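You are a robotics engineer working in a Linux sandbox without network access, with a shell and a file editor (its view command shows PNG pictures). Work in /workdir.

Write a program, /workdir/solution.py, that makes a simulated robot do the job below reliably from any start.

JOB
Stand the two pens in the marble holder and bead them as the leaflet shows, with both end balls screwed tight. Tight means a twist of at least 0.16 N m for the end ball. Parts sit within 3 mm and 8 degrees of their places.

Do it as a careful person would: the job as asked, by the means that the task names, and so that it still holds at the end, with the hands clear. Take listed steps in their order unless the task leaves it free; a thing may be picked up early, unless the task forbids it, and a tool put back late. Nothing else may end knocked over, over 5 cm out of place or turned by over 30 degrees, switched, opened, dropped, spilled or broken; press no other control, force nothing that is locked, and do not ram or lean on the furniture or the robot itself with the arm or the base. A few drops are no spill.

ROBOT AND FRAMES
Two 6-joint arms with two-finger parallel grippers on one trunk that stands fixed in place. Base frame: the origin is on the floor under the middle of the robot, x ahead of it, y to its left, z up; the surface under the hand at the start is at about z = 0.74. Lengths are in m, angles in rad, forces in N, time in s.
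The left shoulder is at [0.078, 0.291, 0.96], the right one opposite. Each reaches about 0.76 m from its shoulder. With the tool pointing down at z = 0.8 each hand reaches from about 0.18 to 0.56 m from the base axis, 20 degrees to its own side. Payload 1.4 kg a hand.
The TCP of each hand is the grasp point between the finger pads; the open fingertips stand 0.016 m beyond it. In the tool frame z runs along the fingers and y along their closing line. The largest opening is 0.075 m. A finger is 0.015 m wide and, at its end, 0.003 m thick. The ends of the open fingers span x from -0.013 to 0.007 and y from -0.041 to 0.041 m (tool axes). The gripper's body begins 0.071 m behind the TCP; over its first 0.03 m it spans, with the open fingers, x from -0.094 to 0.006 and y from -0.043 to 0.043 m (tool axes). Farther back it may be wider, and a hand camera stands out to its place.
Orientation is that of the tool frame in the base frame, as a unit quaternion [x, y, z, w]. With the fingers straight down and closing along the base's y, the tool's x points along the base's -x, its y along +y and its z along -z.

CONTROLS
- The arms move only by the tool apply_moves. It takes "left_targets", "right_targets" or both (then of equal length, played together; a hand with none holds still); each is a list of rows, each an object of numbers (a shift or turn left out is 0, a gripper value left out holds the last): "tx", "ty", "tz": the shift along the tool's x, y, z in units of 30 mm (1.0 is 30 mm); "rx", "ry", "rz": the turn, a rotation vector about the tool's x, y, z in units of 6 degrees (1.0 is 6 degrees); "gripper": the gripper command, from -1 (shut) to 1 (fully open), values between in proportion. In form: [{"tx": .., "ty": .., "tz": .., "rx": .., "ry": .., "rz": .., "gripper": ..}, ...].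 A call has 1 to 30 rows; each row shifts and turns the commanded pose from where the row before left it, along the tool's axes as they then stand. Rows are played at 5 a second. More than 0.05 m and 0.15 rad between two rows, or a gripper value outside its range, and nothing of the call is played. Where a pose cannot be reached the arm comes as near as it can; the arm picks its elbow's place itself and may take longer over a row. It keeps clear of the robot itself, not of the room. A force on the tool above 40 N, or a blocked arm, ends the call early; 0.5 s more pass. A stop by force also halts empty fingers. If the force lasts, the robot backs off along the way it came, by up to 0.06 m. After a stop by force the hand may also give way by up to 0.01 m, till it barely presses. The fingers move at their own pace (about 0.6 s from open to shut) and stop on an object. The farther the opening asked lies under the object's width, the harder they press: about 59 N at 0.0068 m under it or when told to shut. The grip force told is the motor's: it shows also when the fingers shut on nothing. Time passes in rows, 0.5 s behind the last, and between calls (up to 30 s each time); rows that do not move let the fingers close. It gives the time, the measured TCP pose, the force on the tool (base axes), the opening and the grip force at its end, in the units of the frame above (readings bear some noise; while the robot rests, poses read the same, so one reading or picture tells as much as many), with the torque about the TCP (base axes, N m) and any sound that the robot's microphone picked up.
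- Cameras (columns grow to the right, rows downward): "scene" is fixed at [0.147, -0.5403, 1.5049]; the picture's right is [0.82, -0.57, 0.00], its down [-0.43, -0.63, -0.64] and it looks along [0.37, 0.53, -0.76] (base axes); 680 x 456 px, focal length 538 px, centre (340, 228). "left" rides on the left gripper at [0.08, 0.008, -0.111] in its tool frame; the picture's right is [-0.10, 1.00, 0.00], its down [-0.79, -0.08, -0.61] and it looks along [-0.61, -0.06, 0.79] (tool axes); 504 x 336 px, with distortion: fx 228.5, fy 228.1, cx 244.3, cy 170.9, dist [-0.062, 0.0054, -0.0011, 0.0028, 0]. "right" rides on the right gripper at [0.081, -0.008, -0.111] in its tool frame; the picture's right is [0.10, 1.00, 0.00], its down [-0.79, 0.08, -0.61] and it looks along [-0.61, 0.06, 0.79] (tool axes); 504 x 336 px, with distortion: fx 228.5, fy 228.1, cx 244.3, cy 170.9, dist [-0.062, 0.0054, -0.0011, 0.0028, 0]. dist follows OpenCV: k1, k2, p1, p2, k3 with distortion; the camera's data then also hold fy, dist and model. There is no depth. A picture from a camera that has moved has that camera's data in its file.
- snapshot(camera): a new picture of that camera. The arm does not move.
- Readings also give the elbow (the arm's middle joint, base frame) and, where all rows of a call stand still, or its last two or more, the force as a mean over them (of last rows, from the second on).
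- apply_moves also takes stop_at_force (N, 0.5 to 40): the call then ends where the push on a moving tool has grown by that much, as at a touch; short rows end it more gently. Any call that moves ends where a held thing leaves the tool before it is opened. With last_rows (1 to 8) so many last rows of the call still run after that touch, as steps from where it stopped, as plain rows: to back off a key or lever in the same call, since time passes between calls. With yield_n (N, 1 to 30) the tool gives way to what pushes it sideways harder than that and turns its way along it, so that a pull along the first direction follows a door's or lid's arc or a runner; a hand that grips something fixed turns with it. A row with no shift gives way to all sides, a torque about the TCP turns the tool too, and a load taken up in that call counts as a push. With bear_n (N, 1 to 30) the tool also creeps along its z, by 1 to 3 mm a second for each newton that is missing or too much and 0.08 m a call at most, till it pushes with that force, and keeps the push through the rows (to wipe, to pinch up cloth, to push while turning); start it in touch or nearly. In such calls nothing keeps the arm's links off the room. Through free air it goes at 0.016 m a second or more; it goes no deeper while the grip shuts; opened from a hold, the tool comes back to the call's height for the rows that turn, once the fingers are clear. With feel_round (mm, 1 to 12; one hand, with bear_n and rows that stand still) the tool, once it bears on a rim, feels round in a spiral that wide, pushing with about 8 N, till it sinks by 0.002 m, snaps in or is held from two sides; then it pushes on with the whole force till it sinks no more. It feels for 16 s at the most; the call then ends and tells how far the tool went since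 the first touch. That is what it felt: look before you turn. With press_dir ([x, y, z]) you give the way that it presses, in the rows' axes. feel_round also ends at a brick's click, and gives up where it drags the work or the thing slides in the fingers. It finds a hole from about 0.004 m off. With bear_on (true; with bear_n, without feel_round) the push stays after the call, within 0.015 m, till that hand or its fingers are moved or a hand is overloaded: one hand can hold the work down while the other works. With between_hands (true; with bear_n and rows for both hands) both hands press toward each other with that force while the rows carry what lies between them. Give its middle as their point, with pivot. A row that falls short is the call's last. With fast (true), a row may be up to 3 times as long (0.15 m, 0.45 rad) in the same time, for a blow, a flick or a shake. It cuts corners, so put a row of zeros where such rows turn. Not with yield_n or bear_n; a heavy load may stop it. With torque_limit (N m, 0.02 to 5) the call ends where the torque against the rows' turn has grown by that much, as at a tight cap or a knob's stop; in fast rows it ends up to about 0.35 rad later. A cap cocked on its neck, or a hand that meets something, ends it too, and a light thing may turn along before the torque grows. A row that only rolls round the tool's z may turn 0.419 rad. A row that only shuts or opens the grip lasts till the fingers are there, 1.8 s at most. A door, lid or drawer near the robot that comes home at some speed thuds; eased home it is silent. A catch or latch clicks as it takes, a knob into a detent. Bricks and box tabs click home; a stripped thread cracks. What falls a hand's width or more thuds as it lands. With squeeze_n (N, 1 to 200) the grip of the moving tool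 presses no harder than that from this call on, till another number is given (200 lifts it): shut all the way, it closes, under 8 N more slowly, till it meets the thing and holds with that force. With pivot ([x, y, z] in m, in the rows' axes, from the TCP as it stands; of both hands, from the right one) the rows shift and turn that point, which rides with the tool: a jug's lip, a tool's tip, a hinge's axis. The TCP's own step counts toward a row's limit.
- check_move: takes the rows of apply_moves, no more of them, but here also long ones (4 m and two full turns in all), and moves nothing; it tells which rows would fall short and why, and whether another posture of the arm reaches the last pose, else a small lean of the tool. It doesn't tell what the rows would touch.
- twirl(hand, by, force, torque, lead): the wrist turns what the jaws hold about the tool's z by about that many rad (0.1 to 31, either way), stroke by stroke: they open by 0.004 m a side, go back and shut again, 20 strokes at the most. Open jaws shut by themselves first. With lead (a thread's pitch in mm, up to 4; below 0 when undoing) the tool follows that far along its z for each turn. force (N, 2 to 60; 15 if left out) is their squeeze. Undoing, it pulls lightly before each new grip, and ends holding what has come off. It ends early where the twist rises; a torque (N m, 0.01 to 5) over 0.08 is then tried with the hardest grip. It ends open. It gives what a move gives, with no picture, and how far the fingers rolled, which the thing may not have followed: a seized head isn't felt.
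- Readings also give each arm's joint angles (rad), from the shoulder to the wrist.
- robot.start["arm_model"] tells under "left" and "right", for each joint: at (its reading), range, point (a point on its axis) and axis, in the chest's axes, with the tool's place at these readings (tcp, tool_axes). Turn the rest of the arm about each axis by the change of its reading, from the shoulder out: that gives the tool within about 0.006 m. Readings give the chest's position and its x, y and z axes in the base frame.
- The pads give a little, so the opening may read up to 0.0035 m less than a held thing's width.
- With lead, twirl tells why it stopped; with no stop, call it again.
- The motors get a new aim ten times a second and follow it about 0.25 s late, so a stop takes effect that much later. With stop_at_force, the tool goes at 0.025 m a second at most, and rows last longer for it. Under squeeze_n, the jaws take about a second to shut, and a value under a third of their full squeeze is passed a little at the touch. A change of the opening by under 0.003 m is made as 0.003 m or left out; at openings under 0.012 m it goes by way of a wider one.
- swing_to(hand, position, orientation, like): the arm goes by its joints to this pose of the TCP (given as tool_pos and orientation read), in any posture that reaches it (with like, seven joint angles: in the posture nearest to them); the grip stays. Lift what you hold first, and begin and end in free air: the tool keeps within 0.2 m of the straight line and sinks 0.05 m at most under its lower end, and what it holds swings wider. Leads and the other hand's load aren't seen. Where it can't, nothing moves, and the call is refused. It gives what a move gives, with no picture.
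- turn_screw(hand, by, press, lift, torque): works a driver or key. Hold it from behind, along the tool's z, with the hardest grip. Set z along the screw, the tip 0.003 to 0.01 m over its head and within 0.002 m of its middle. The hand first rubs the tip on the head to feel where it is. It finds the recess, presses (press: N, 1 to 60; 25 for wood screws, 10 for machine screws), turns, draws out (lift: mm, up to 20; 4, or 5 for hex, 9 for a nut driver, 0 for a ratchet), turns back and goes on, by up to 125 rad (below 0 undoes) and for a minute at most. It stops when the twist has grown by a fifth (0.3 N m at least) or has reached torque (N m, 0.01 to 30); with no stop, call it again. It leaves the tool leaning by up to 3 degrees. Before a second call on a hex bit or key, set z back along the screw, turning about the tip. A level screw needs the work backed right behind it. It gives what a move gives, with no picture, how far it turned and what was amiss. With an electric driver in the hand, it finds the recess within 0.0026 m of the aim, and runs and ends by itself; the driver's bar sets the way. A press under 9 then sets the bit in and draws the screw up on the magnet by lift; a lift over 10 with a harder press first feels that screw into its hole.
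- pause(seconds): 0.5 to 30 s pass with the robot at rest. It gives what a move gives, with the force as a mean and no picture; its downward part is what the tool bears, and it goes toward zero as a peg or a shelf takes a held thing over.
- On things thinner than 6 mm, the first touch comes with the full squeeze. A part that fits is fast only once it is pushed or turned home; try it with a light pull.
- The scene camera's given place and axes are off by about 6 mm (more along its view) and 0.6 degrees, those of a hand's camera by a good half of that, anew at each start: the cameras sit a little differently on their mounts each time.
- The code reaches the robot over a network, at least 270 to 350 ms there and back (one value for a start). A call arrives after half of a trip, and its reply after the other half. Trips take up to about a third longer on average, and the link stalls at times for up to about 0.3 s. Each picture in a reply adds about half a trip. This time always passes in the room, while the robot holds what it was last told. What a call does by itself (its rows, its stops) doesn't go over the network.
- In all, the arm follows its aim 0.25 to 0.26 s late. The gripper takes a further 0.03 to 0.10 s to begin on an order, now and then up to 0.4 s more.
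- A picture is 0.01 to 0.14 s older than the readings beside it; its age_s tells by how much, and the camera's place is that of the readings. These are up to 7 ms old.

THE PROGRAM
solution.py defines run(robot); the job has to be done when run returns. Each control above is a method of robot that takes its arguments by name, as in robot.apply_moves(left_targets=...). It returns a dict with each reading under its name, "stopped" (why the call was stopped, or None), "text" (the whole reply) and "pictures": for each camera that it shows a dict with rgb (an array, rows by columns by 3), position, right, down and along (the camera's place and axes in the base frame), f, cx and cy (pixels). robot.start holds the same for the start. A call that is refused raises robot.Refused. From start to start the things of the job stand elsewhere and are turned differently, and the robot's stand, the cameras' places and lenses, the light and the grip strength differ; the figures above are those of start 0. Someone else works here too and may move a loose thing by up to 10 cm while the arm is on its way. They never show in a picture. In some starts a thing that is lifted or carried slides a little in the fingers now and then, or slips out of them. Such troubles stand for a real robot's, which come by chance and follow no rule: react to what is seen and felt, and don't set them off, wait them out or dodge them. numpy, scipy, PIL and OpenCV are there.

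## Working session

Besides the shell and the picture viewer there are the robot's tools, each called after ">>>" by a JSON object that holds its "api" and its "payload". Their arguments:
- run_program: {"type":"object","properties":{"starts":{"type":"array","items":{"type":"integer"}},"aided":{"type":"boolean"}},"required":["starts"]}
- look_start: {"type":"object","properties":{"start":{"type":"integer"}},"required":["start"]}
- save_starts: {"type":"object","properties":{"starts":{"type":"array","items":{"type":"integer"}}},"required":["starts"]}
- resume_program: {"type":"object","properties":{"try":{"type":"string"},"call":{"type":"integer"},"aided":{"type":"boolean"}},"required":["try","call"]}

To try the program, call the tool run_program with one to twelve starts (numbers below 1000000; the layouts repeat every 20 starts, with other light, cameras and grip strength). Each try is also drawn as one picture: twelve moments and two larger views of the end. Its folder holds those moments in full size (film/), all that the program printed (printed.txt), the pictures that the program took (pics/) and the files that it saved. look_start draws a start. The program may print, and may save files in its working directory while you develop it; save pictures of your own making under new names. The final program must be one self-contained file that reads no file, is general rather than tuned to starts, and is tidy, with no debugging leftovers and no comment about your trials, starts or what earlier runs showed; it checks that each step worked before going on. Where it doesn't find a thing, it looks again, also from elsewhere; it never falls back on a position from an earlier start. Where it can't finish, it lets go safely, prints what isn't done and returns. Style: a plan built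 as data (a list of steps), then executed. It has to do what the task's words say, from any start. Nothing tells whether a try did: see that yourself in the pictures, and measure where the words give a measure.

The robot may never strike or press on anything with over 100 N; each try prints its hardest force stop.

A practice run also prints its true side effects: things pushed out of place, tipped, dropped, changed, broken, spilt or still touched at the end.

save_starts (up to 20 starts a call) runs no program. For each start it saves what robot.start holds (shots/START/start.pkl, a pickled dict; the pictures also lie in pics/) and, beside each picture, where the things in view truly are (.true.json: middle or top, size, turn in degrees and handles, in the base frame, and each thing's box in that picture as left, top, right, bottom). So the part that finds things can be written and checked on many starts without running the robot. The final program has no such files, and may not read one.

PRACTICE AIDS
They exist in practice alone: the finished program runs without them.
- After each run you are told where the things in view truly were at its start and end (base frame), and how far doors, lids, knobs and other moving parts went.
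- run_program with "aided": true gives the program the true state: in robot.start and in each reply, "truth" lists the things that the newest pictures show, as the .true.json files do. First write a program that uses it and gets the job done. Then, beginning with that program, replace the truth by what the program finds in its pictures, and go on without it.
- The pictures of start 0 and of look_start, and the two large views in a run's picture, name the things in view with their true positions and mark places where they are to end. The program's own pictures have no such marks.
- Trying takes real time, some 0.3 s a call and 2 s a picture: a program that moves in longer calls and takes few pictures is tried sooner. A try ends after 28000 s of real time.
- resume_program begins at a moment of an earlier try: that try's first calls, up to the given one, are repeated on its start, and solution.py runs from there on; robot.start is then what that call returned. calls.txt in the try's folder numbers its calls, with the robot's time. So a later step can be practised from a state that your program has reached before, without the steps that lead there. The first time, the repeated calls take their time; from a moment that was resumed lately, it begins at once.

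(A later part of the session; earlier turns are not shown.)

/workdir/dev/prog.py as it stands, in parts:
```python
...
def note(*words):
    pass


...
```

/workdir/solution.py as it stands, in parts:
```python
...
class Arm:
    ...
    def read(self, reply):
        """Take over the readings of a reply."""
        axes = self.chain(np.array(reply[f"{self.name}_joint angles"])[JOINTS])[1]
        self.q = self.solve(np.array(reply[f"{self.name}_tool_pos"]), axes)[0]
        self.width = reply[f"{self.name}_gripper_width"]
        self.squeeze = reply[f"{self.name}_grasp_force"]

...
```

```bash
cd /workdir/dev; python3 final.py; cd ..; wc -l solution.py; grep -c "note(" solution.py; grep -n "open(\|import \|truth\|pickle" solution.py | head -20; python3 -c "import ast;ast.parse(open('solution.py').read())" && cp solution.py tmp/solution_068.py && cp -r src tmp/src_068; ls runs | grep -E "start(7[0-9][0-9])$"; diff <(cat tmp/solution_059.py) solution.py | grep -c '^[<>]'
```

```text
undefined set()
lines 2989 long []
2989 solution.py
0
7:from contextlib import contextmanager, suppress
8:from dataclasses import dataclass, field, replace
9:from functools import cached_property, partial
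10:from itertools import islice, product
11:from typing import Callable, NamedTuple
13:import cv2
14:import numpy as np
15:from scipy.optimize import linear_sum_assignment
16:from scipy.spatial.transform import Rotation
127
```

>>> {"api": "run_program", "payload": {"starts": [720,741,705,762,783,716,728,749,771,792,755,737]}}

```text
start 720: the program ran to its end; ended at 2204 s after 1144 calls; force stops 0; side effects: none; picture: runs/068_start720/film.png
truly, at the start (base frame, m): marble pen holder middle [0.501, -0.004, 0.768], turned 142.0 degrees; beadable pen middle [0.332, -0.058, 0.758], turned -176.0 degrees; round bead middle [0.315, -0.286, 0.748], turned -178.0 degrees; disc bead middle [0.437, 0.17, 0.759], turned -95.0 degrees; melon bead middle [0.517, -0.283, 0.748], turned -86.0 degrees; disc bead middle [0.365, -0.192, 0.759], turned -90.0 degrees; round bead middle [0.452, 0.245, 0.748], turned 104.0 degrees; beadable pen middle [0.385, -0.055, 0.758], turned 4.0 degrees; round bead middle [0.337, 0.236, 0.748], turned -97.0 degrees; hexagon bead middle [0.4, -0.298, 0.748], turned -143.0 degrees; barrel bead middle [0.465, 0.107, 0.758], turned 9.0 degrees; hexagon bead middle [0.278, -0.036, 0.748], turned -119.0 degrees; end ball middle [0.301, 0.231, 0.749], turned 146.0 degrees; end ball middle [0.464, -0.127, 0.749], turned -136.0 degrees; spare bead middle [0.373, 0.119, 0.763], turned -95.0 degrees; letter tile middle [0.332, -0.54, 0.769], turned -90.0 degrees
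truly, at the end (base frame, m): marble pen holder middle [0.5, -0.004, 0.768], turned 142.0 degrees; beadable pen middle [0.473, 0.019, 0.827], turned -27.0 degrees; round bead middle [0.475, 0.021, 0.892], turned 160.0 degrees; disc bead middle [0.474, 0.02, 0.856], turned -109.0 degrees; melon bead middle [0.474, 0.02, 0.868], turned -10.0 degrees; disc bead middle [0.475, 0.021, 0.88], turned -55.0 degrees; round bead middle [0.474, 0.02, 0.844], turned 92.0 degrees; beadable pen middle [0.53, -0.025, 0.827], turned 30.0 degrees; round bead middle [0.53, -0.025, 0.844], turned -111.0 degrees; hexagon bead middle [0.531, -0.024, 0.86], turned -43.0 degrees; barrel bead middle [0.531, -0.024, 0.876], turned 30.0 degrees; hexagon bead middle [0.531, -0.024, 0.892], turned -172.0 degrees; end ball middle [0.531, -0.024, 0.909], turned -170.0 degrees; end ball middle [0.475, 0.021, 0.909], turned 3.0 degrees; letter tile middle [0.332, -0.54, 0.769], turned -90.0 degrees; letter tile middle [0.378, -0.54, 0.769], turned -90.0 degrees
Both pens stand beaded in the holder, with their end balls tight.

start 741: the program ran to its end; ended at 2145 s after 1141 calls; force stops 0; side effects: none; picture: runs/068_start741/film.png
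truly, at the start (base frame, m): marble pen holder middle [0.445, 0.016, 0.768], turned 82.0 degrees; beadable pen middle [0.277, 0.068, 0.758], turned 179.0 degrees; round bead middle [0.521, 0.038, 0.748], turned -33.0 degrees; disc bead middle [0.346, 0.259, 0.759], turned -92.0 degrees; melon bead middle [0.229, -0.011, 0.748], turned -112.0 degrees; disc bead middle [0.315, -0.092, 0.759], turned -90.0 degrees; round bead middle [0.233, 0.23, 0.748], turned 178.0 degrees; beadable pen middle [0.331, 0.066, 0.758], turned -1.0 degrees; round bead middle [0.4, 0.167, 0.748], turned 136.0 degrees; hexagon bead middle [0.275, -0.05, 0.748], turned 103.0 degrees; barrel bead middle [0.389, 0.261, 0.758], turned 26.0 degrees; hexagon bead middle [0.497, -0.192, 0.748], turned -109.0 degrees; end ball middle [0.265, 0.329, 0.749], turned 145.0 degrees; end ball middle [0.379, -0.059, 0.747], turned 176.0 degrees; letter tile middle [0.328, -0.44, 0.769], turned -90.0 degrees; letter tile middle [0.282, -0.44, 0.769], turned -90.0 degrees
truly, at the end (base frame, m): marble pen holder middle [0.446, 0.017, 0.768], turned 82.0 degrees; beadable pen middle [0.451, 0.052, 0.827], turned -54.0 degrees; round bead middle [0.451, 0.052, 0.844], turned -16.0 degrees; disc bead middle [0.451, 0.052, 0.88], turned -71.0 degrees; melon bead middle [0.451, 0.052, 0.868], turned -40.0 degrees; disc bead middle [0.451, 0.052, 0.856], turned -25.0 degrees; round bead middle [0.451, 0.052, 0.892], turned 139.0 degrees; beadable pen middle [0.441, -0.02, 0.827], turned -42.0 degrees; round bead middle [0.441, -0.021, 0.844], turned -131.0 degrees; hexagon bead middle [0.441, -0.021, 0.86], turned -129.0 degrees; barrel bead middle [0.441, -0.021, 0.876], turned 64.0 degrees; hexagon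 bead middle [0.441, -0.021, 0.892], turned 60.0 degrees; end ball middle [0.441, -0.022, 0.909], turned -159.0 degrees; end ball middle [0.451, 0.052, 0.909], turned 126.0 degrees; letter tile middle [0.282, -0.44, 0.769], turned -90.0 degrees; letter tile middle [0.328, -0.44, 0.769], turned -90.0 degrees
Trouble: the green melon is no longer where it was.
Both pens stand beaded in the holder, with their end balls tight.

start 705: the program ran to its end; ended at 2111 s after 1131 calls; force stops 0; side effects: none; picture: runs/068_start705/film.png
truly, at the start (base frame, m): marble pen holder middle [0.501, -0.267, 0.768], turned -37.0 degrees; beadable pen middle [0.375, 0.088, 0.758], turned -180.0 degrees; round bead middle [0.616, -0.143, 0.748], turned 125.0 degrees; disc bead middle [0.51, 0.272, 0.759], turned -85.0 degrees; melon bead middle [0.284, -0.12, 0.748], turned 59.0 degrees; disc bead middle [0.367, -0.092, 0.759], turned -91.0 degrees; round bead middle [0.47, 0.252, 0.758], turned 41.0 degrees; beadable pen middle [0.429, 0.088, 0.758], turned 0.0 degrees; round bead middle [0.596, 0.155, 0.748], turned 102.0 degrees; hexagon bead middle [0.444, -0.038, 0.748], turned -112.0 degrees; barrel bead middle [0.564, 0.298, 0.758], turned -65.0 degrees; hexagon bead middle [0.272, -0.136, 0.749], turned 69.0 degrees; end ball middle [0.669, 0.264, 0.749], turned -33.0 degrees; end ball middle [0.298, -0.077, 0.749], turned 105.0 degrees; letter tile middle [0.332, -0.44, 0.769], turned -90.0 degrees; letter tile middle [0.378, -0.44, 0.769], turned -90.0 degrees
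truly, at the end (base frame, m): marble pen holder middle [0.476, -0.254, 0.768], turned -25.0 degrees; beadable pen middle [0.443, -0.239, 0.827], turned -59.0 degrees; round bead middle [0.443, -0.239, 0.844], turned -172.0 degrees; disc bead middle [0.443, -0.239, 0.88], turned -65.0 degrees; melon bead middle [0.443, -0.239, 0.868], turned 33.0 degrees; disc bead middle [0.443, -0.239, 0.856], turned -11.0 degrees; round bead middle [0.443, -0.239, 0.892], turned 46.0 degrees; beadable pen middle [0.508, -0.27, 0.827], turned -72.0 degrees; round bead middle [0.508, -0.269, 0.844], turned 112.0 degrees; hexagon bead middle [0.508, -0.269, 0.86], turned -6.0 degrees; barrel bead middle [0.508, -0.27, 0.876], turned -44.0 degrees; hexagon bead middle [0.508, -0.27, 0.892], turned -105.0 degrees; end ball middle [0.508, -0.27, 0.909], turned -99.0 degrees; end ball middle [0.443, -0.239, 0.909], turned 136.0 degrees; letter tile middle [0.332, -0.44, 0.769], turned -90.0 degrees; letter tile middle [0.378, -0.44, 0.769], turned -90.0 degrees
Both pens stand beaded in the holder, with their end balls tight.

start 762: the program ran to its end; ended at 2229 s after 1100 calls; force stops 0; side effects: none; picture: runs/068_start762/film.png
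truly, at the start (base frame, m): marble pen holder middle [0.446, -0.009, 0.768], turned -56.0 degrees; beadable pen middle [0.213, 0.014, 0.758], turned 173.0 degrees; round bead middle [0.394, -0.191, 0.758], turned 79.0 degrees; disc bead middle [0.299, 0.244, 0.759], turned -89.0 degrees; melon bead middle [0.328, -0.277, 0.748], turned 38.0 degrees; disc bead middle [0.198, -0.154, 0.759], turned -87.0 degrees; round bead middle [0.481, 0.111, 0.748], turned 39.0 degrees; beadable pen middle [0.267, 0.007, 0.758], turned -6.0 degrees; round bead middle [0.203, 0.238, 0.748], turned -104.0 degrees; hexagon bead middle [0.419, -0.273, 0.748], turned 58.0 degrees; barrel bead middle [0.336, 0.119, 0.748], turned -174.0 degrees; hexagon bead middle [0.257, -0.173, 0.758], turned -91.0 degrees; end ball middle [0.416, 0.181, 0.759], turned 121.0 degrees; end ball middle [0.332, -0.084, 0.749], turned 70.0 degrees; spare bead middle [0.24, 0.187, 0.763], turned -89.0 degrees; bead board middle [0.33, 0.217, 0.751], turned -89.0 degrees
truly, at the end (base frame, m): marble pen holder middle [0.446, -0.009, 0.768], turned -56.0 degrees; beadable pen middle [0.427, 0.021, 0.827], turned 7.0 degrees; round bead middle [0.428, 0.02, 0.892], turned 100.0 degrees; disc bead middle [0.428, 0.02, 0.88], turned -98.0 degrees; melon bead middle [0.428, 0.02, 0.868], turned 137.0 degrees; disc bead middle [0.427, 0.021, 0.856], turned -43.0 degrees; round bead middle [0.427, 0.021, 0.844], turned 49.0 degrees; beadable pen middle [0.467, -0.038, 0.827], turned 0.0 degrees; round bead middle [0.467, -0.038, 0.844], turned -154.0 degrees; hexagon bead middle [0.467, -0.038, 0.86], turned 144.0 degrees; barrel bead middle [0.467, -0.038, 0.876], turned -150.0 degrees; hexagon bead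 middle [0.467, -0.038, 0.892], turned -165.0 degrees; end ball middle [0.467, -0.038, 0.909], turned 124.0 degrees; end ball middle [0.429, 0.02, 0.909], turned 100.0 degrees; letter tile middle [0.37, -0.49, 0.769], turned -90.0 degrees; tile holder middle [0.325, -0.49, 0.751], turned -90.0 degrees
Trouble: the teal round is out of reach.
Both pens stand beaded in the holder, with their end balls tight.

start 783: the program ran to its end; ended at 2084 s after 1046 calls; force stops 0; side effects: none; picture: runs/068_start783/film.png
truly, at the start (base frame, m): marble pen holder middle [0.544, -0.061, 0.768], turned -172.0 degrees; beadable pen middle [0.34, -0.069, 0.758], turned 179.0 degrees; round bead middle [0.283, -0.168, 0.748], turned -23.0 degrees; disc bead middle [0.425, 0.118, 0.759], turned -90.0 degrees; melon bead middle [0.383, -0.312, 0.758], turned -152.0 degrees; disc bead middle [0.404, -0.278, 0.759], turned -93.0 degrees; round bead middle [0.519, 0.157, 0.748], turned -106.0 degrees; beadable pen middle [0.394, -0.071, 0.758], turned -1.0 degrees; round bead middle [0.306, 0.154, 0.748], turned 36.0 degrees; hexagon bead middle [0.498, -0.203, 0.748], turned -78.0 degrees; barrel bead middle [0.576, 0.011, 0.748], turned 109.0 degrees; hexagon bead middle [0.401, -0.203, 0.748], turned -103.0 degrees; end ball middle [0.305, 0.076, 0.749], turned 93.0 degrees; end ball middle [0.304, -0.11, 0.749], turned 137.0 degrees; pen rest middle [0.368, -0.041, 0.747], turned -92.0 degrees; spare bead middle [0.365, 0.062, 0.763], turned -90.0 degrees
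truly, at the end (base frame, m): marble pen holder middle [0.544, -0.061, 0.768], turned -172.0 degrees; beadable pen middle [0.58, -0.055, 0.827], turned 78.0 degrees; round bead middle [0.58, -0.056, 0.892], turned -74.0 degrees; disc bead middle [0.58, -0.056, 0.856], turned -30.0 degrees; melon bead middle [0.58, -0.056, 0.868], turned -30.0 degrees; disc bead middle [0.58, -0.056, 0.88], turned 17.0 degrees; round bead middle [0.58, -0.056, 0.844], turned -135.0 degrees; beadable pen middle [0.508, -0.064, 0.827], turned 66.0 degrees; round bead middle [0.508, -0.064, 0.844], turned 44.0 degrees; hexagon bead middle [0.508, -0.064, 0.86], turned 7.0 degrees; barrel bead middle [0.507, -0.063, 0.876], turned -177.0 degrees; hexagon bead middle [0.508, -0.063, 0.892], turned 15.0 degrees; end ball middle [0.508, -0.062, 0.909], turned 97.0 degrees; end ball middle [0.58, -0.055, 0.909], turned 72.0 degrees; letter tile middle [0.332, -0.59, 0.769], turned -90.0 degrees; letter tile middle [0.378, -0.59, 0.769], turned -90.0 degrees
Both pens stand beaded in the holder, with their end balls tight.

start 716: the program ran to its end; ended at 2121 s after 1136 calls; force stops 0; side effects: none; picture: runs/068_start716/film.png
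truly, at the start (base frame, m): marble pen holder middle [0.572, 0.026, 0.768], turned -92.0 degrees; beadable pen middle [0.393, 0.059, 0.758], turned -179.0 degrees; round bead middle [0.346, -0.01, 0.748], turned -81.0 degrees; disc bead middle [0.489, 0.273, 0.759], turned -91.0 degrees; melon bead middle [0.624, 0.127, 0.748], turned -147.0 degrees; disc bead middle [0.445, -0.091, 0.759], turned -94.0 degrees; round bead middle [0.527, 0.282, 0.758], turned 160.0 degrees; beadable pen middle [0.447, 0.059, 0.758], turned 1.0 degrees; round bead middle [0.332, 0.18, 0.748], turned -27.0 degrees; hexagon bead middle [0.378, -0.052, 0.748], turned -80.0 degrees; barrel bead middle [0.478, 0.159, 0.748], turned 45.0 degrees; hexagon bead middle [0.445, -0.233, 0.748], turned -169.0 degrees; end ball middle [0.436, 0.329, 0.749], turned 74.0 degrees; end ball middle [0.636, 0.032, 0.749], turned -165.0 degrees; letter tile middle [0.382, -0.44, 0.769], turned -90.0 degrees; letter tile middle [0.428, -0.44, 0.769], turned -90.0 degrees
truly, at the end (base frame, m): marble pen holder middle [0.546, 0.024, 0.768], turned -78.0 degrees; beadable pen middle [0.539, 0.058, 0.827], turned -86.0 degrees; round bead middle [0.539, 0.057, 0.844], turned -23.0 degrees; disc bead middle [0.539, 0.057, 0.88], turned -66.0 degrees; melon bead middle [0.539, 0.057, 0.868], turned -173.0 degrees; disc bead middle [0.539, 0.057, 0.856], turned -65.0 degrees; round bead middle [0.539, 0.056, 0.892], turned 170.0 degrees; beadable pen middle [0.553, -0.012, 0.827], turned -47.0 degrees; round bead middle [0.554, -0.013, 0.844], turned -8.0 degrees; hexagon bead middle [0.554, -0.013, 0.86], turned 2.0 degrees; barrel bead middle [0.554, -0.013, 0.876], turned 68.0 degrees; hexagon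 bead middle [0.554, -0.013, 0.892], turned -47.0 degrees; end ball middle [0.554, -0.013, 0.909], turned 72.0 degrees; end ball middle [0.539, 0.057, 0.909], turned 166.0 degrees; letter tile middle [0.382, -0.44, 0.769], turned -90.0 degrees; letter tile middle [0.428, -0.44, 0.769], turned -90.0 degrees
Both pens stand beaded in the holder, with their end balls tight.

start 728: the program ran to its end; ended at 2113 s after 1131 calls; force stops 0; side effects: none; picture: runs/068_start728/film.png
truly, at the start (base frame, m): marble pen holder middle [0.577, 0.052, 0.768], turned 150.0 degrees; beadable pen middle [0.386, 0.084, 0.758], turned 158.0 degrees; round bead middle [0.525, -0.059, 0.748], turned 78.0 degrees; disc bead middle [0.484, 0.277, 0.759], turned -89.0 degrees; melon bead middle [0.323, -0.082, 0.748], turned 176.0 degrees; disc bead middle [0.43, -0.096, 0.759], turned -88.0 degrees; round bead middle [0.551, 0.173, 0.748], turned 178.0 degrees; beadable pen middle [0.435, 0.063, 0.758], turned -22.0 degrees; round bead middle [0.334, 0.272, 0.748], turned -165.0 degrees; hexagon bead middle [0.397, -0.217, 0.748], turned 101.0 degrees; barrel bead middle [0.42, 0.311, 0.748], turned -144.0 degrees; hexagon bead middle [0.579, -0.215, 0.748], turned -117.0 degrees; end ball middle [0.535, 0.334, 0.749], turned -70.0 degrees; end ball middle [0.595, -0.057, 0.749], turned 41.0 degrees; letter tile middle [0.382, -0.44, 0.769], turned -90.0 degrees; spare bead middle [0.425, 0.221, 0.763], turned -89.0 degrees
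truly, at the end (base frame, m): marble pen holder middle [0.578, 0.053, 0.768], turned 149.0 degrees; beadable pen middle [0.547, 0.071, 0.827], turned -29.0 degrees; round bead middle [0.546, 0.072, 0.892], turned 24.0 degrees; disc bead middle [0.546, 0.071, 0.88], turned -83.0 degrees; melon bead middle [0.546, 0.072, 0.868], turned -123.0 degrees; disc bead middle [0.546, 0.071, 0.856], turned -54.0 degrees; round bead middle [0.546, 0.071, 0.844], turned -163.0 degrees; beadable pen middle [0.609, 0.034, 0.827], turned -71.0 degrees; round bead middle [0.608, 0.034, 0.844], turned -117.0 degrees; hexagon bead middle [0.608, 0.034, 0.86], turned 146.0 degrees; barrel bead middle [0.608, 0.035, 0.876], turned 87.0 degrees; hexagon bead middle [0.608, 0.035, 0.892], turned -62.0 degrees; end ball middle [0.609, 0.034, 0.909], turned -64.0 degrees; end ball middle [0.547, 0.071, 0.909], turned -39.0 degrees; letter tile middle [0.382, -0.44, 0.769], turned -90.0 degrees; letter tile middle [0.428, -0.44, 0.769], turned -90.0 degrees
Both pens stand beaded in the holder, with their end balls tight.

start 749: the program ran to its end; ended at 1950 s after 1043 calls; force stops 0; side effects: none; picture: runs/068_start749/film.png
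truly, at the start (base frame, m): marble pen holder middle [0.381, 0.04, 0.768], turned -77.0 degrees; beadable pen middle [0.238, -0.005, 0.758], turned -175.0 degrees; round bead middle [0.331, -0.297, 0.748], turned -131.0 degrees; disc bead middle [0.325, 0.218, 0.759], turned -90.0 degrees; melon bead middle [0.194, -0.133, 0.748], turned -151.0 degrees; disc bead middle [0.264, -0.163, 0.759], turned -90.0 degrees; round bead middle [0.36, 0.27, 0.748], turned -108.0 degrees; beadable pen middle [0.291, -0.001, 0.758], turned 5.0 degrees; round bead middle [0.438, 0.184, 0.758], turned -54.0 degrees; hexagon bead middle [0.195, -0.047, 0.748], turned -151.0 degrees; barrel bead middle [0.221, 0.138, 0.748], turned -94.0 degrees; hexagon bead middle [0.402, -0.096, 0.748], turned 161.0 degrees; end ball middle [0.424, 0.259, 0.749], turned -52.0 degrees; end ball middle [0.462, 0.058, 0.749], turned 151.0 degrees; pen rest middle [0.262, 0.026, 0.747], turned -86.0 degrees; spare bead middle [0.265, 0.162, 0.763], turned -90.0 degrees
truly, at the end (base frame, m): marble pen holder middle [0.381, 0.04, 0.768], turned -77.0 degrees; beadable pen middle [0.375, 0.075, 0.827], turned -79.0 degrees; round bead middle [0.376, 0.074, 0.892], turned -20.0 degrees; disc bead middle [0.375, 0.074, 0.856], turned -81.0 degrees; melon bead middle [0.376, 0.074, 0.868], turned -87.0 degrees; disc bead middle [0.376, 0.074, 0.88], turned -47.0 degrees; round bead middle [0.375, 0.075, 0.844], turned 100.0 degrees; beadable pen middle [0.389, 0.006, 0.827], turned -36.0 degrees; round bead middle [0.39, 0.006, 0.844], turned -8.0 degrees; hexagon bead middle [0.389, 0.006, 0.86], turned -63.0 degrees; barrel bead middle [0.389, 0.006, 0.876], turned -85.0 degrees; hexagon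 bead middle [0.389, 0.006, 0.892], turned -79.0 degrees; end ball middle [0.389, 0.006, 0.909], turned 177.0 degrees; end ball middle [0.376, 0.073, 0.909], turned 111.0 degrees; letter tile middle [0.278, -0.49, 0.769], turned -90.0 degrees; letter tile middle [0.232, -0.49, 0.769], turned -90.0 degrees
Trouble: the pink round is no longer where it was.
Both pens stand beaded in the holder, with their end balls tight.

start 771: the program ran to its end; ended at 2339 s after 1247 calls; force stops 0; side effects: none; picture: runs/068_start771/film.png
truly, at the start (base frame, m): marble pen holder middle [0.525, -0.013, 0.768], turned -73.0 degrees; beadable pen middle [0.252, -0.011, 0.758], turned -178.0 degrees; round bead middle [0.503, -0.195, 0.758], turned 94.0 degrees; disc bead middle [0.396, 0.242, 0.759], turned -100.0 degrees; melon bead middle [0.391, -0.095, 0.748], turned 142.0 degrees; disc bead middle [0.315, -0.142, 0.759], turned -90.0 degrees; round bead middle [0.245, 0.105, 0.748], turned -144.0 degrees; beadable pen middle [0.305, -0.009, 0.758], turned 3.0 degrees; round bead middle [0.387, 0.283, 0.748], turned 148.0 degrees; hexagon bead middle [0.435, -0.028, 0.748], turned 83.0 degrees; barrel bead middle [0.436, 0.105, 0.748], turned -70.0 degrees; hexagon bead middle [0.592, -0.112, 0.75], turned -50.0 degrees; end ball middle [0.268, 0.263, 0.749], turned 60.0 degrees; end ball middle [0.393, -0.256, 0.749], turned -178.0 degrees; spare bead middle [0.327, 0.198, 0.763], turned -100.0 degrees; letter tile middle [0.282, -0.49, 0.769], turned -90.0 degrees
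truly, at the end (base frame, m): marble pen holder middle [0.526, -0.013, 0.768], turned -73.0 degrees; beadable pen middle [0.515, 0.022, 0.827], turned -72.0 degrees; round bead middle [0.515, 0.021, 0.844], turned 115.0 degrees; disc bead middle [0.515, 0.022, 0.88], turned -54.0 degrees; melon bead middle [0.515, 0.022, 0.868], turned -142.0 degrees; disc bead middle [0.515, 0.022, 0.856], turned 15.0 degrees; round bead middle [0.515, 0.022, 0.892], turned 149.0 degrees; beadable pen middle [0.536, -0.047, 0.827], turned -10.0 degrees; round bead middle [0.536, -0.047, 0.844], turned 121.0 degrees; hexagon bead middle [0.536, -0.047, 0.86], turned -176.0 degrees; barrel bead middle [0.536, -0.047, 0.876], turned -116.0 degrees; hexagon bead middle [0.536, -0.047, 0.892], turned -50.0 degrees; end ball middle [0.536, -0.047, 0.909], turned 37.0 degrees; end ball middle [0.515, 0.022, 0.909], turned -117.0 degrees; letter tile middle [0.328, -0.49, 0.769], turned -90.0 degrees; letter tile middle [0.374, -0.49, 0.769], turned -90.0 degrees
Trouble: the brown barrel is no longer where it was.
Both pens stand beaded in the holder, with their end balls tight.

start 792: the program ran to its end; ended at 2352 s after 1095 calls; force stops 0; side effects: pn bead00 is still touched; picture: runs/068_start792/film.png
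truly, at the start (base frame, m): marble pen holder middle [0.436, -0.062, 0.768], turned -48.0 degrees; beadable pen middle [0.238, -0.055, 0.758], turned 179.0 degrees; round bead middle [0.343, -0.015, 0.748], turned -155.0 degrees; disc bead middle [0.305, 0.163, 0.759], turned -93.0 degrees; melon bead middle [0.351, -0.308, 0.748], turned 51.0 degrees; disc bead middle [0.255, -0.191, 0.759], turned -87.0 degrees; round bead middle [0.348, 0.216, 0.748], turned 162.0 degrees; beadable pen middle [0.291, -0.057, 0.758], turned -1.0 degrees; round bead middle [0.351, 0.081, 0.758], turned 9.0 degrees; hexagon bead middle [0.302, -0.305, 0.748], turned 10.0 degrees; barrel bead middle [0.492, 0.082, 0.748], turned -137.0 degrees; hexagon bead middle [0.176, -0.198, 0.748], turned -154.0 degrees; end ball middle [0.303, 0.216, 0.749], turned 34.0 degrees; end ball middle [0.356, -0.209, 0.759], turned 92.0 degrees; spare bead middle [0.241, 0.11, 0.763], turned -93.0 degrees; bead board middle [0.347, -0.215, 0.751], turned -87.0 degrees
truly, at the end (base frame, m): marble pen holder middle [0.436, -0.062, 0.768], turned -48.0 degrees; beadable pen middle [0.413, -0.034, 0.827], turned -80.0 degrees; melon bead middle [0.414, -0.033, 0.868], turned 169.0 degrees; disc bead middle [0.413, -0.033, 0.856], turned 10.0 degrees; round bead middle [0.413, -0.033, 0.844], turned 144.0 degrees; beadable pen middle [0.46, -0.089, 0.827], turned 3.0 degrees; round bead middle [0.351, 0.081, 0.758], turned 9.0 degrees; hexagon bead middle [0.302, -0.305, 0.748], turned 10.0 degrees; hexagon bead middle [0.176, -0.198, 0.748], turned -154.0 degrees; end ball middle [0.356, -0.209, 0.759], turned 92.0 degrees; letter tile middle [0.324, -0.54, 0.769], turned -90.0 degrees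; letter tile middle [0.37, -0.54, 0.769], turned -90.0 degrees; tile holder middle [0.325, -0.54, 0.751], turned -90.0 degrees; letter tile middle [0.416, -0.54, 0.769], turned -90.0 degrees; bead board middle [0.347, -0.215, 0.751], turned -87.0 degrees; spare bead middle [0.435, -0.183, 0.763], turned -87.0 degrees
Trouble: the pink round is not on the gold pen.
Trouble: the pink round is nowhere to be seen.
Trouble: the pink round is nowhere to be seen.
Trouble: the pink round is nowhere to be seen.
Trouble: the pink round is nowhere to be seen.
Trouble: the pink round is nowhere to be seen.
Trouble: the pink round is nowhere to be seen.
Trouble: the pink round is nowhere to be seen.
Trouble: the pink round is nowhere to be seen.
Not done: thread bead 5 of the gold pen (pink round); thread bead 1 of the purple pen (teal round); thread bead 2 of the purple pen (yellow hexagon); thread bead 3 of the purple pen (brown barrel); thread bead 4 of the purple pen (orange hexagon); set an end ball on the gold pen; screw the gold pen's end ball tight; set an end ball on the purple pen; screw the purple pen's end ball tight; see that both pens look as in the leaflet.

start 755: the program ran to its end; ended at 1998 s after 1018 calls; force stops 0; side effects: none; picture: runs/068_start755/film.png
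truly, at the start (base frame, m): marble pen holder middle [0.409, 0.103, 0.768], turned 165.0 degrees; beadable pen middle [0.243, 0.059, 0.758], turned -179.0 degrees; round bead middle [0.329, -0.202, 0.748], turned -45.0 degrees; disc bead middle [0.365, 0.272, 0.759], turned -99.0 degrees; melon bead middle [0.203, -0.068, 0.748], turned -79.0 degrees; disc bead middle [0.291, -0.079, 0.759], turned -88.0 degrees; round bead middle [0.202, 0.044, 0.748], turned 85.0 degrees; beadable pen middle [0.297, 0.059, 0.758], turned 1.0 degrees; round bead middle [0.22, 0.3, 0.748], turned 94.0 degrees; hexagon bead middle [0.393, -0.219, 0.748], turned -14.0 degrees; barrel bead middle [0.403, 0.26, 0.758], turned 148.0 degrees; hexagon bead middle [0.338, 0.024, 0.748], turned 165.0 degrees; end ball middle [0.243, 0.169, 0.749], turned -10.0 degrees; end ball middle [0.435, -0.042, 0.749], turned 151.0 degrees; spare bead middle [0.297, 0.226, 0.763], turned -99.0 degrees; bead board middle [0.382, -0.104, 0.751], turned -88.0 degrees
truly, at the end (base frame, m): marble pen holder middle [0.462, 0.055, 0.768], turned 165.0 degrees; beadable pen middle [0.428, 0.064, 0.827], turned -18.0 degrees; round bead middle [0.428, 0.063, 0.892], turned -24.0 degrees; disc bead middle [0.428, 0.064, 0.88], turned -61.0 degrees; melon bead middle [0.428, 0.064, 0.868], turned 38.0 degrees; disc bead middle [0.428, 0.064, 0.856], turned -31.0 degrees; round bead middle [0.428, 0.064, 0.844], turned 115.0 degrees; beadable pen middle [0.496, 0.044, 0.827], turned -81.0 degrees; round bead middle [0.496, 0.045, 0.844], turned 3.0 degrees; hexagon bead middle [0.497, 0.044, 0.86], turned -12.0 degrees; barrel bead middle [0.497, 0.043, 0.876], turned 125.0 degrees; hexagon bead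 middle [0.497, 0.043, 0.892], turned -149.0 degrees; end ball middle [0.496, 0.042, 0.909], turned -66.0 degrees; end ball middle [0.428, 0.064, 0.909], turned -33.0 degrees; letter tile middle [0.278, -0.44, 0.769], turned -90.0 degrees; letter tile middle [0.324, -0.44, 0.769], turned -90.0 degrees
Trouble: the target is not where it was.
Both pens stand beaded in the holder, with their end balls tight.

start 737: the program ran to its end; ended at 2037 s after 1082 calls; force stops 0; side effects: none; picture: runs/068_start737/film.png
truly, at the start (base frame, m): marble pen holder middle [0.491, -0.057, 0.768], turned -77.0 degrees; beadable pen middle [0.3, -0.045, 0.758], turned 178.0 degrees; round bead middle [0.353, -0.364, 0.748], turned 109.0 degrees; disc bead middle [0.488, 0.113, 0.759], turned -92.0 degrees; melon bead middle [0.399, -0.346, 0.748], turned 126.0 degrees; disc bead middle [0.365, -0.224, 0.759], turned -95.0 degrees; round bead middle [0.449, 0.097, 0.758], turned -127.0 degrees; beadable pen middle [0.353, -0.048, 0.758], turned -2.0 degrees; round bead middle [0.293, 0.178, 0.748], turned -13.0 degrees; hexagon bead middle [0.295, -0.206, 0.748], turned -84.0 degrees; barrel bead middle [0.554, 0.166, 0.748], turned 146.0 degrees; hexagon bead middle [0.46, -0.402, 0.748], turned -133.0 degrees; end ball middle [0.606, 0.074, 0.759], turned -165.0 degrees; end ball middle [0.578, -0.039, 0.749], turned 116.0 degrees; pen rest middle [0.328, -0.018, 0.747], turned -93.0 degrees; bead board middle [0.452, -0.26, 0.751], turned -95.0 degrees
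truly, at the end (base frame, m): marble pen holder middle [0.487, -0.059, 0.768], turned -80.0 degrees; beadable pen middle [0.481, -0.024, 0.827], turned -90.0 degrees; round bead middle [0.48, -0.024, 0.892], turned -84.0 degrees; disc bead middle [0.48, -0.024, 0.856], turned -121.0 degrees; melon bead middle [0.48, -0.024, 0.868], turned -131.0 degrees; disc bead middle [0.48, -0.024, 0.88], turned -21.0 degrees; round bead middle [0.48, -0.024, 0.844], turned -135.0 degrees; beadable pen middle [0.493, -0.094, 0.827], turned -46.0 degrees; round bead middle [0.493, -0.095, 0.844], turned -67.0 degrees; hexagon bead middle [0.493, -0.095, 0.86], turned -15.0 degrees; barrel bead middle [0.493, -0.095, 0.876], turned 175.0 degrees; hexagon bead middle [0.493, -0.095, 0.892], turned -25.0 degrees; end ball middle [0.493, -0.095, 0.909], turned -179.0 degrees; end ball middle [0.48, -0.024, 0.909], turned 23.0 degrees; letter tile middle [0.332, -0.59, 0.769], turned -90.0 degrees; letter tile middle [0.378, -0.59, 0.769], turned -90.0 degrees
Both pens stand beaded in the holder, with their end balls tight.
```

```bash
cd /workdir; cmp solution.py tmp/solution_068.py && echo same; wc -l solution.py; ls runs/068_start792 | head; cat runs/068_start792/printed.txt; tail -n 60 runs/068_start792/calls.txt | cut -c1-200; ls runs/068_start792/pics | wc -l
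```

```text
same
2989 solution.py
calls.txt
film
film.png
pics
printed.txt
solution.py
Trouble: the pink round is not on the gold pen.
Trouble: the pink round is nowhere to be seen.
Trouble: the pink round is nowhere to be seen.
Trouble: the pink round is nowhere to be seen.
Trouble: the pink round is nowhere to be seen.
Trouble: the pink round is nowhere to be seen.
Trouble: the pink round is nowhere to be seen.
Trouble: the pink round is nowhere to be seen.
Trouble: the pink round is nowhere to be seen.
Not done: thread bead 5 of the gold pen (pink round); thread bead 1 of the purple pen (teal round); thread bead 2 of the purple pen (yellow hexagon); thread bead 3 of the purple pen (brown barrel); thread bead 4 of the purple pen (orange hexagon); set an end ball on the gold pen; screw the gold pen's end ball tight; set an end ball on the purple pen; screw the purple pen's end ball tight; see that both pens look as in the leaflet.
1036 2193.6 s snapshot
1037 2197.0 s apply_moves
1038 2200.7 s apply_moves
1039 2201.0 s snapshot
1040 2203.9 s apply_moves
1041 2204.2 s snapshot
1042 2209.5 s apply_moves
1043 2209.9 s snapshot
1044 2211.9 s apply_moves
1045 2212.4 s snapshot
1046 2214.4 s apply_moves
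1047 2214.8 s snapshot
1048 2217.9 s apply_moves
1049 2218.3 s snapshot
1050 2224.1 s apply_moves
1051 2228.2 s apply_moves
1052 2228.7 s snapshot
1053 2233.3 s apply_moves
1054 2235.7 s apply_moves
1055 2236.1 s snapshot
1056 2239.5 s apply_moves
1057 2239.8 s snapshot
1058 2243.7 s apply_moves
1059 2248.4 s apply_moves
1060 2248.9 s snapshot
1061 2254.1 s apply_moves
1062 2257.8 s apply_moves
1063 2258.2 s snapshot
1064 2262.6 s apply_moves
1065 2265.2 s apply_moves
1066 2265.5 s snapshot
1067 2270.0 s apply_moves
1068 2270.4 s snapshot
1069 2276.0 s apply_moves
1070 2281.0 s apply_moves
1071 2281.4 s snapshot
1072 2287.1 s apply_moves
1073 2290.0 s apply_moves
1074 2290.4 s snapshot
1075 2294.9 s apply_moves
1076 2295.3 s snapshot
1077 2301.8 s apply_moves
1078 2302.2 s snapshot
1079 2306.5 s apply_moves
1080 2308.8 s apply_moves
1081 2309.2 s snapshot
1082 2314.0 s apply_moves
1083 2314.4 s snapshot
1084 2320.3 s apply_moves
1085 2326.1 s apply_moves
1086 2326.5 s snapshot
1087 2332.9 s apply_moves
1088 2335.6 s apply_moves
1089 2336.1 s snapshot
1090 2340.2 s apply_moves
1091 2340.5 s snapshot
1092 2344.5 s apply_moves
1093 2345.0 s snapshot
1094 2347.0 s pause
1095 2352.2 s apply_moves
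776
```

View /workdir/runs/068_start792/film.png

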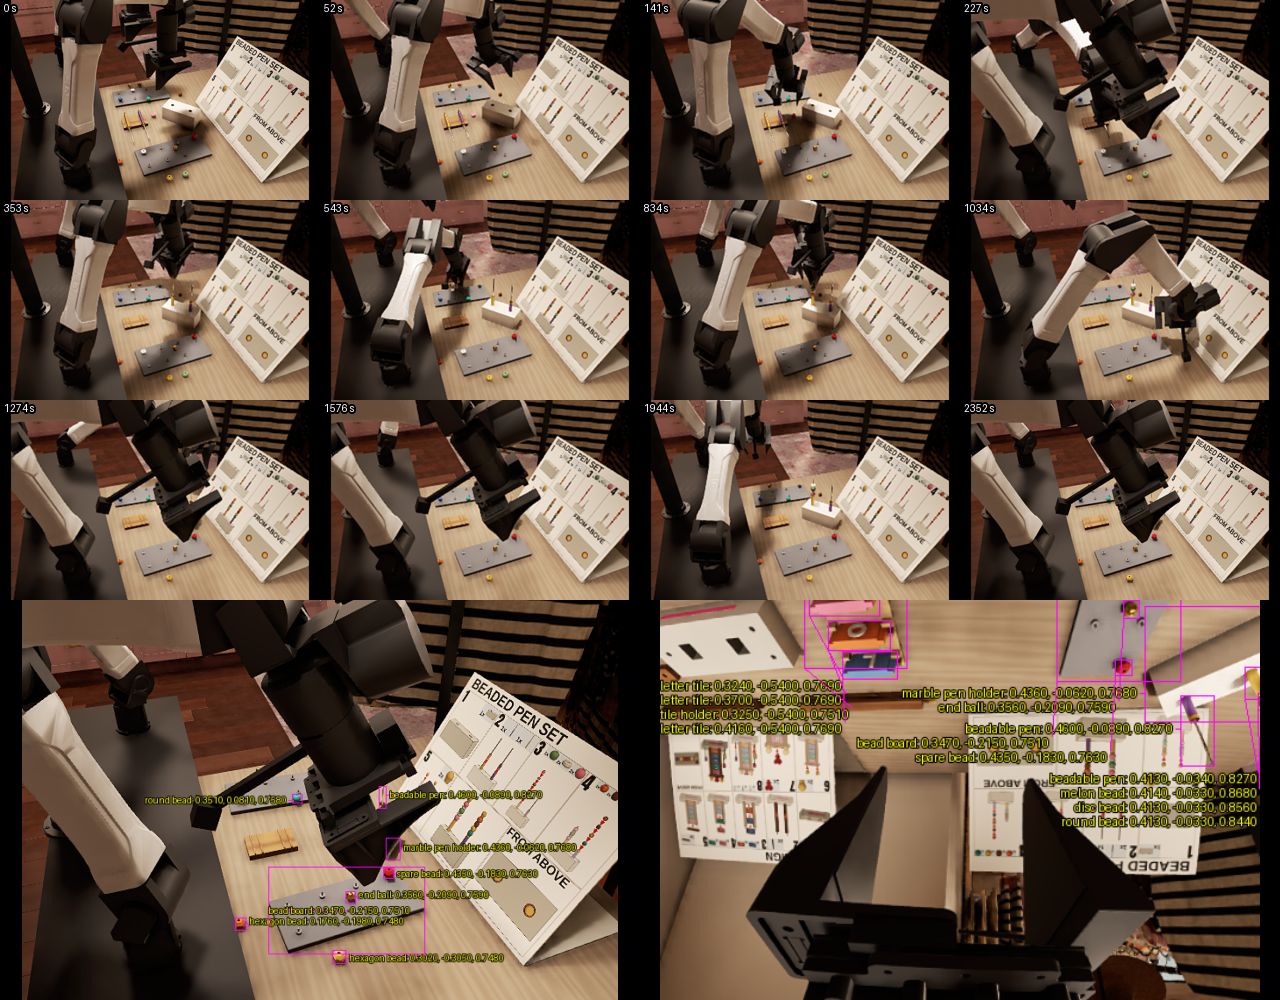

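```bash
cd /workdir; cat dev/shots.py; cat dev/pics.py; awk '$2>700 && $2<1060' runs/068_start792/calls.txt | tr '\n' ';' ; ls runs/068_start792/pics | sed -n 1,10p; ls runs/068_start792/film
```

```text
"shots.py run cols scale first last: montage of a try's saved pictures by their index in the folder's order"
import sys,cv2,glob,os; from mont import mont; import numpy as np
run=glob.glob('/workdir/runs/'+sys.argv[1]+'*')[0]
fs=sorted(glob.glob(run+'/pics/*.png'),key=lambda f:int(os.path.basename(f).split('_')[0]))
print(len(fs))
if ',' in sys.argv[4]: want=[int(x) for x in sys.argv[4].split(',') if x]; fs=[f for f in fs if int(os.path.basename(f).split('_')[0]) in want]
else: fs=fs[int(sys.argv[4]):int(sys.argv[5]) or None]
mont([np.ascontiguousarray(cv2.imread(f)[::-1,::-1]) for f in fs],int(sys.argv[2]),'/workdir/tmp/a.png',float(sys.argv[3]),[os.path.basename(f) for f in fs])
"pics.py out cols scale run:call[,call..] ...: montage of logged snapshots, turned upright"
import sys,cv2; from mont import mont; from devlog import records
import numpy as np,glob,os
ims=[];lab=[]
for a in sys.argv[4:]:
    run,calls=a.split(':'); run=os.path.basename(glob.glob('/workdir/runs/'+run+'*')[0]); calls=[int(c) for c in calls.split(',')]
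    first=int(open(f'/workdir/runs/{run}/notes.txt').readline().split()[0])
    for i,(n,k,r) in enumerate(records(run)):
        if i+first in calls and n=='snapshot': ims.append(np.ascontiguousarray(r['pictures'][k['camera']]['rgb'][::-1,::-1,::-1])); lab.append(f"{run} {i+first} {k['camera']}")
mont(ims,int(sys.argv[2]),'/workdir/tmp/'+sys.argv[1],float(sys.argv[3]),lab)
418 700.7 s apply_moves;419 701.8 s apply_moves;420 702.9 s apply_moves;421 704.0 s apply_moves;422 705.1 s apply_moves;423 706.9 s apply_moves;424 708.6 s apply_moves;425 710.1 s apply_moves;426 711.7 s apply_moves;427 718.9 s apply_moves;428 720.1 s apply_moves;429 724.4 s apply_moves;430 724.9 s snapshot;431 725.5 s snapshot;432 727.4 s apply_moves;433 727.8 s snapshot;434 728.4 s snapshot;435 729.8 s apply_moves;436 730.9 s apply_moves;437 732.3 s apply_moves;438 733.9 s apply_moves;439 735.1 s apply_moves;440 736.2 s apply_moves;441 736.7 s snapshot;442 737.3 s snapshot;443 738.7 s apply_moves;444 739.1 s snapshot;445 739.7 s snapshot;446 741.2 s apply_moves;447 741.6 s snapshot;448 742.1 s snapshot;449 743.6 s apply_moves;450 744.7 s apply_moves;451 745.9 s apply_moves;452 747.3 s apply_moves;453 748.9 s apply_moves;454 750.2 s apply_moves;455 751.4 s apply_moves;456 751.8 s snapshot;457 752.4 s snapshot;458 753.8 s apply_moves;459 755.0 s apply_moves;460 756.1 s apply_moves;461 757.2 s apply_moves;462 759.4 s apply_moves;463 759.8 s snapshot;464 760.4 s snapshot;465 761.7 s apply_moves;466 762.9 s apply_moves;467 763.3 s snapshot;468 764.7 s apply_moves;469 766.0 s apply_moves;470 767.6 s apply_moves;471 769.1 s apply_moves;472 769.6 s snapshot;473 773.5 s apply_moves;474 776.4 s apply_moves;475 776.8 s snapshot;476 781.2 s apply_moves;477 781.6 s snapshot;478 786.3 s apply_moves;479 787.4 s apply_moves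;480 792.5 s apply_moves;481 793.7 s apply_moves;482 794.0 s snapshot;483 796.9 s apply_moves;484 797.2 s snapshot;485 798.7 s apply_moves;486 799.8 s apply_moves;487 800.9 s apply_moves;488 802.8 s apply_moves;489 804.5 s apply_moves;490 806.2 s apply_moves;491 807.8 s apply_moves;492 809.4 s apply_moves;493 813.2 s apply_moves;494 817.6 s apply_moves;495 818.0 s snapshot;496 818.5 s snapshot;497 820.4 s apply_moves;498 820.9 s snapshot;499 821.4 s snapshot;500 822.8 s apply_moves;501 823.2 s snapshot;502 823.8 s snapshot;503 825.1 s apply_moves;504 826.3 s apply_moves;505 827.4 s apply_moves;506 830.1 s apply_moves;507 830.6 s snapshot;508 831.1 s snapshot;509 832.5 s apply_moves;510 833.0 s snapshot;511 834.3 s apply_moves;512 835.6 s apply_moves;513 837.2 s apply_moves;514 838.7 s apply_moves;515 839.2 s snapshot;516 843.7 s apply_moves;517 845.4 s apply_moves;518 847.0 s apply_moves;519 847.3 s snapshot;520 850.3 s apply_moves;521 850.7 s snapshot;522 854.7 s apply_moves;523 858.9 s apply_moves;524 859.4 s snapshot;525 863.7 s apply_moves;526 868.0 s apply_moves;527 868.7 s snapshot;528 873.4 s apply_moves;529 877.3 s apply_moves;530 877.7 s snapshot;531 882.1 s apply_moves;532 885.0 s apply_moves;533 885.4 s snapshot;534 888.7 s apply_moves;535 892.5 s apply_moves;536 892.8 s snapshot;537 895.5 s apply_moves;538 895.9 s snapshot;539 901.2 s apply_moves;540 901.6 s snapshot;541 903.6 s apply_moves;542 904.0 s snapshot;543 905.8 s apply_moves;544 906.1 s snapshot;545 909.1 s apply_moves;546 909.5 s snapshot;547 915.0 s apply_moves;548 919.3 s apply_moves;549 919.7 s snapshot;550 924.2 s apply_moves;551 926.5 s apply_moves;552 926.9 s snapshot;553 930.2 s apply_moves;554 930.6 s snapshot;555 934.3 s apply_moves;556 939.0 s apply_moves;557 939.4 s snapshot;558 944.7 s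 apply_moves;559 948.4 s apply_moves;560 948.8 s snapshot;561 953.1 s apply_moves;562 955.5 s apply_moves;563 956.0 s snapshot;564 959.7 s apply_moves;565 960.1 s snapshot;566 967.2 s apply_moves;567 967.7 s snapshot;568 969.8 s apply_moves;569 970.1 s snapshot;570 975.0 s apply_moves;571 975.4 s snapshot;572 978.1 s apply_moves;573 978.5 s snapshot;574 981.8 s apply_moves;575 984.1 s apply_moves;576 984.6 s snapshot;577 989.0 s apply_moves;578 989.4 s snapshot;579 994.5 s apply_moves;580 1000.2 s apply_moves;581 1000.6 s snapshot;582 1007.0 s apply_moves;583 1009.7 s apply_moves;584 1010.1 s snapshot;585 1014.1 s apply_moves;586 1014.5 s snapshot;587 1018.2 s apply_moves;588 1018.6 s snapshot;589 1020.6 s pause;590 1025.9 s apply_moves;591 1029.1 s apply_moves;592 1029.6 s snapshot;593 1033.7 s apply_moves;594 1034.1 s snapshot;595 1038.4 s apply_moves;596 1042.3 s apply_moves;597 1042.7 s snapshot;598 1045.8 s apply_moves;599 1046.2 s snapshot;600 1050.7 s apply_moves;601 1053.6 s apply_moves;602 1054.1 s snapshot;603 1057.4 s apply_moves;000_left.json
000_left.png
000_right.json
000_right.png
000_scene.json
000_scene.png
005_left.json
005_left.png
008_left.json
008_left.png
00_0s.png
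01_52s.png
02_141s.png
03_227s.png
04_353s.png
05_543s.png
06_834s.png
07_1034s.png
08_1274s.png
09_1576s.png
10_1944s.png
11_2352s.png
```

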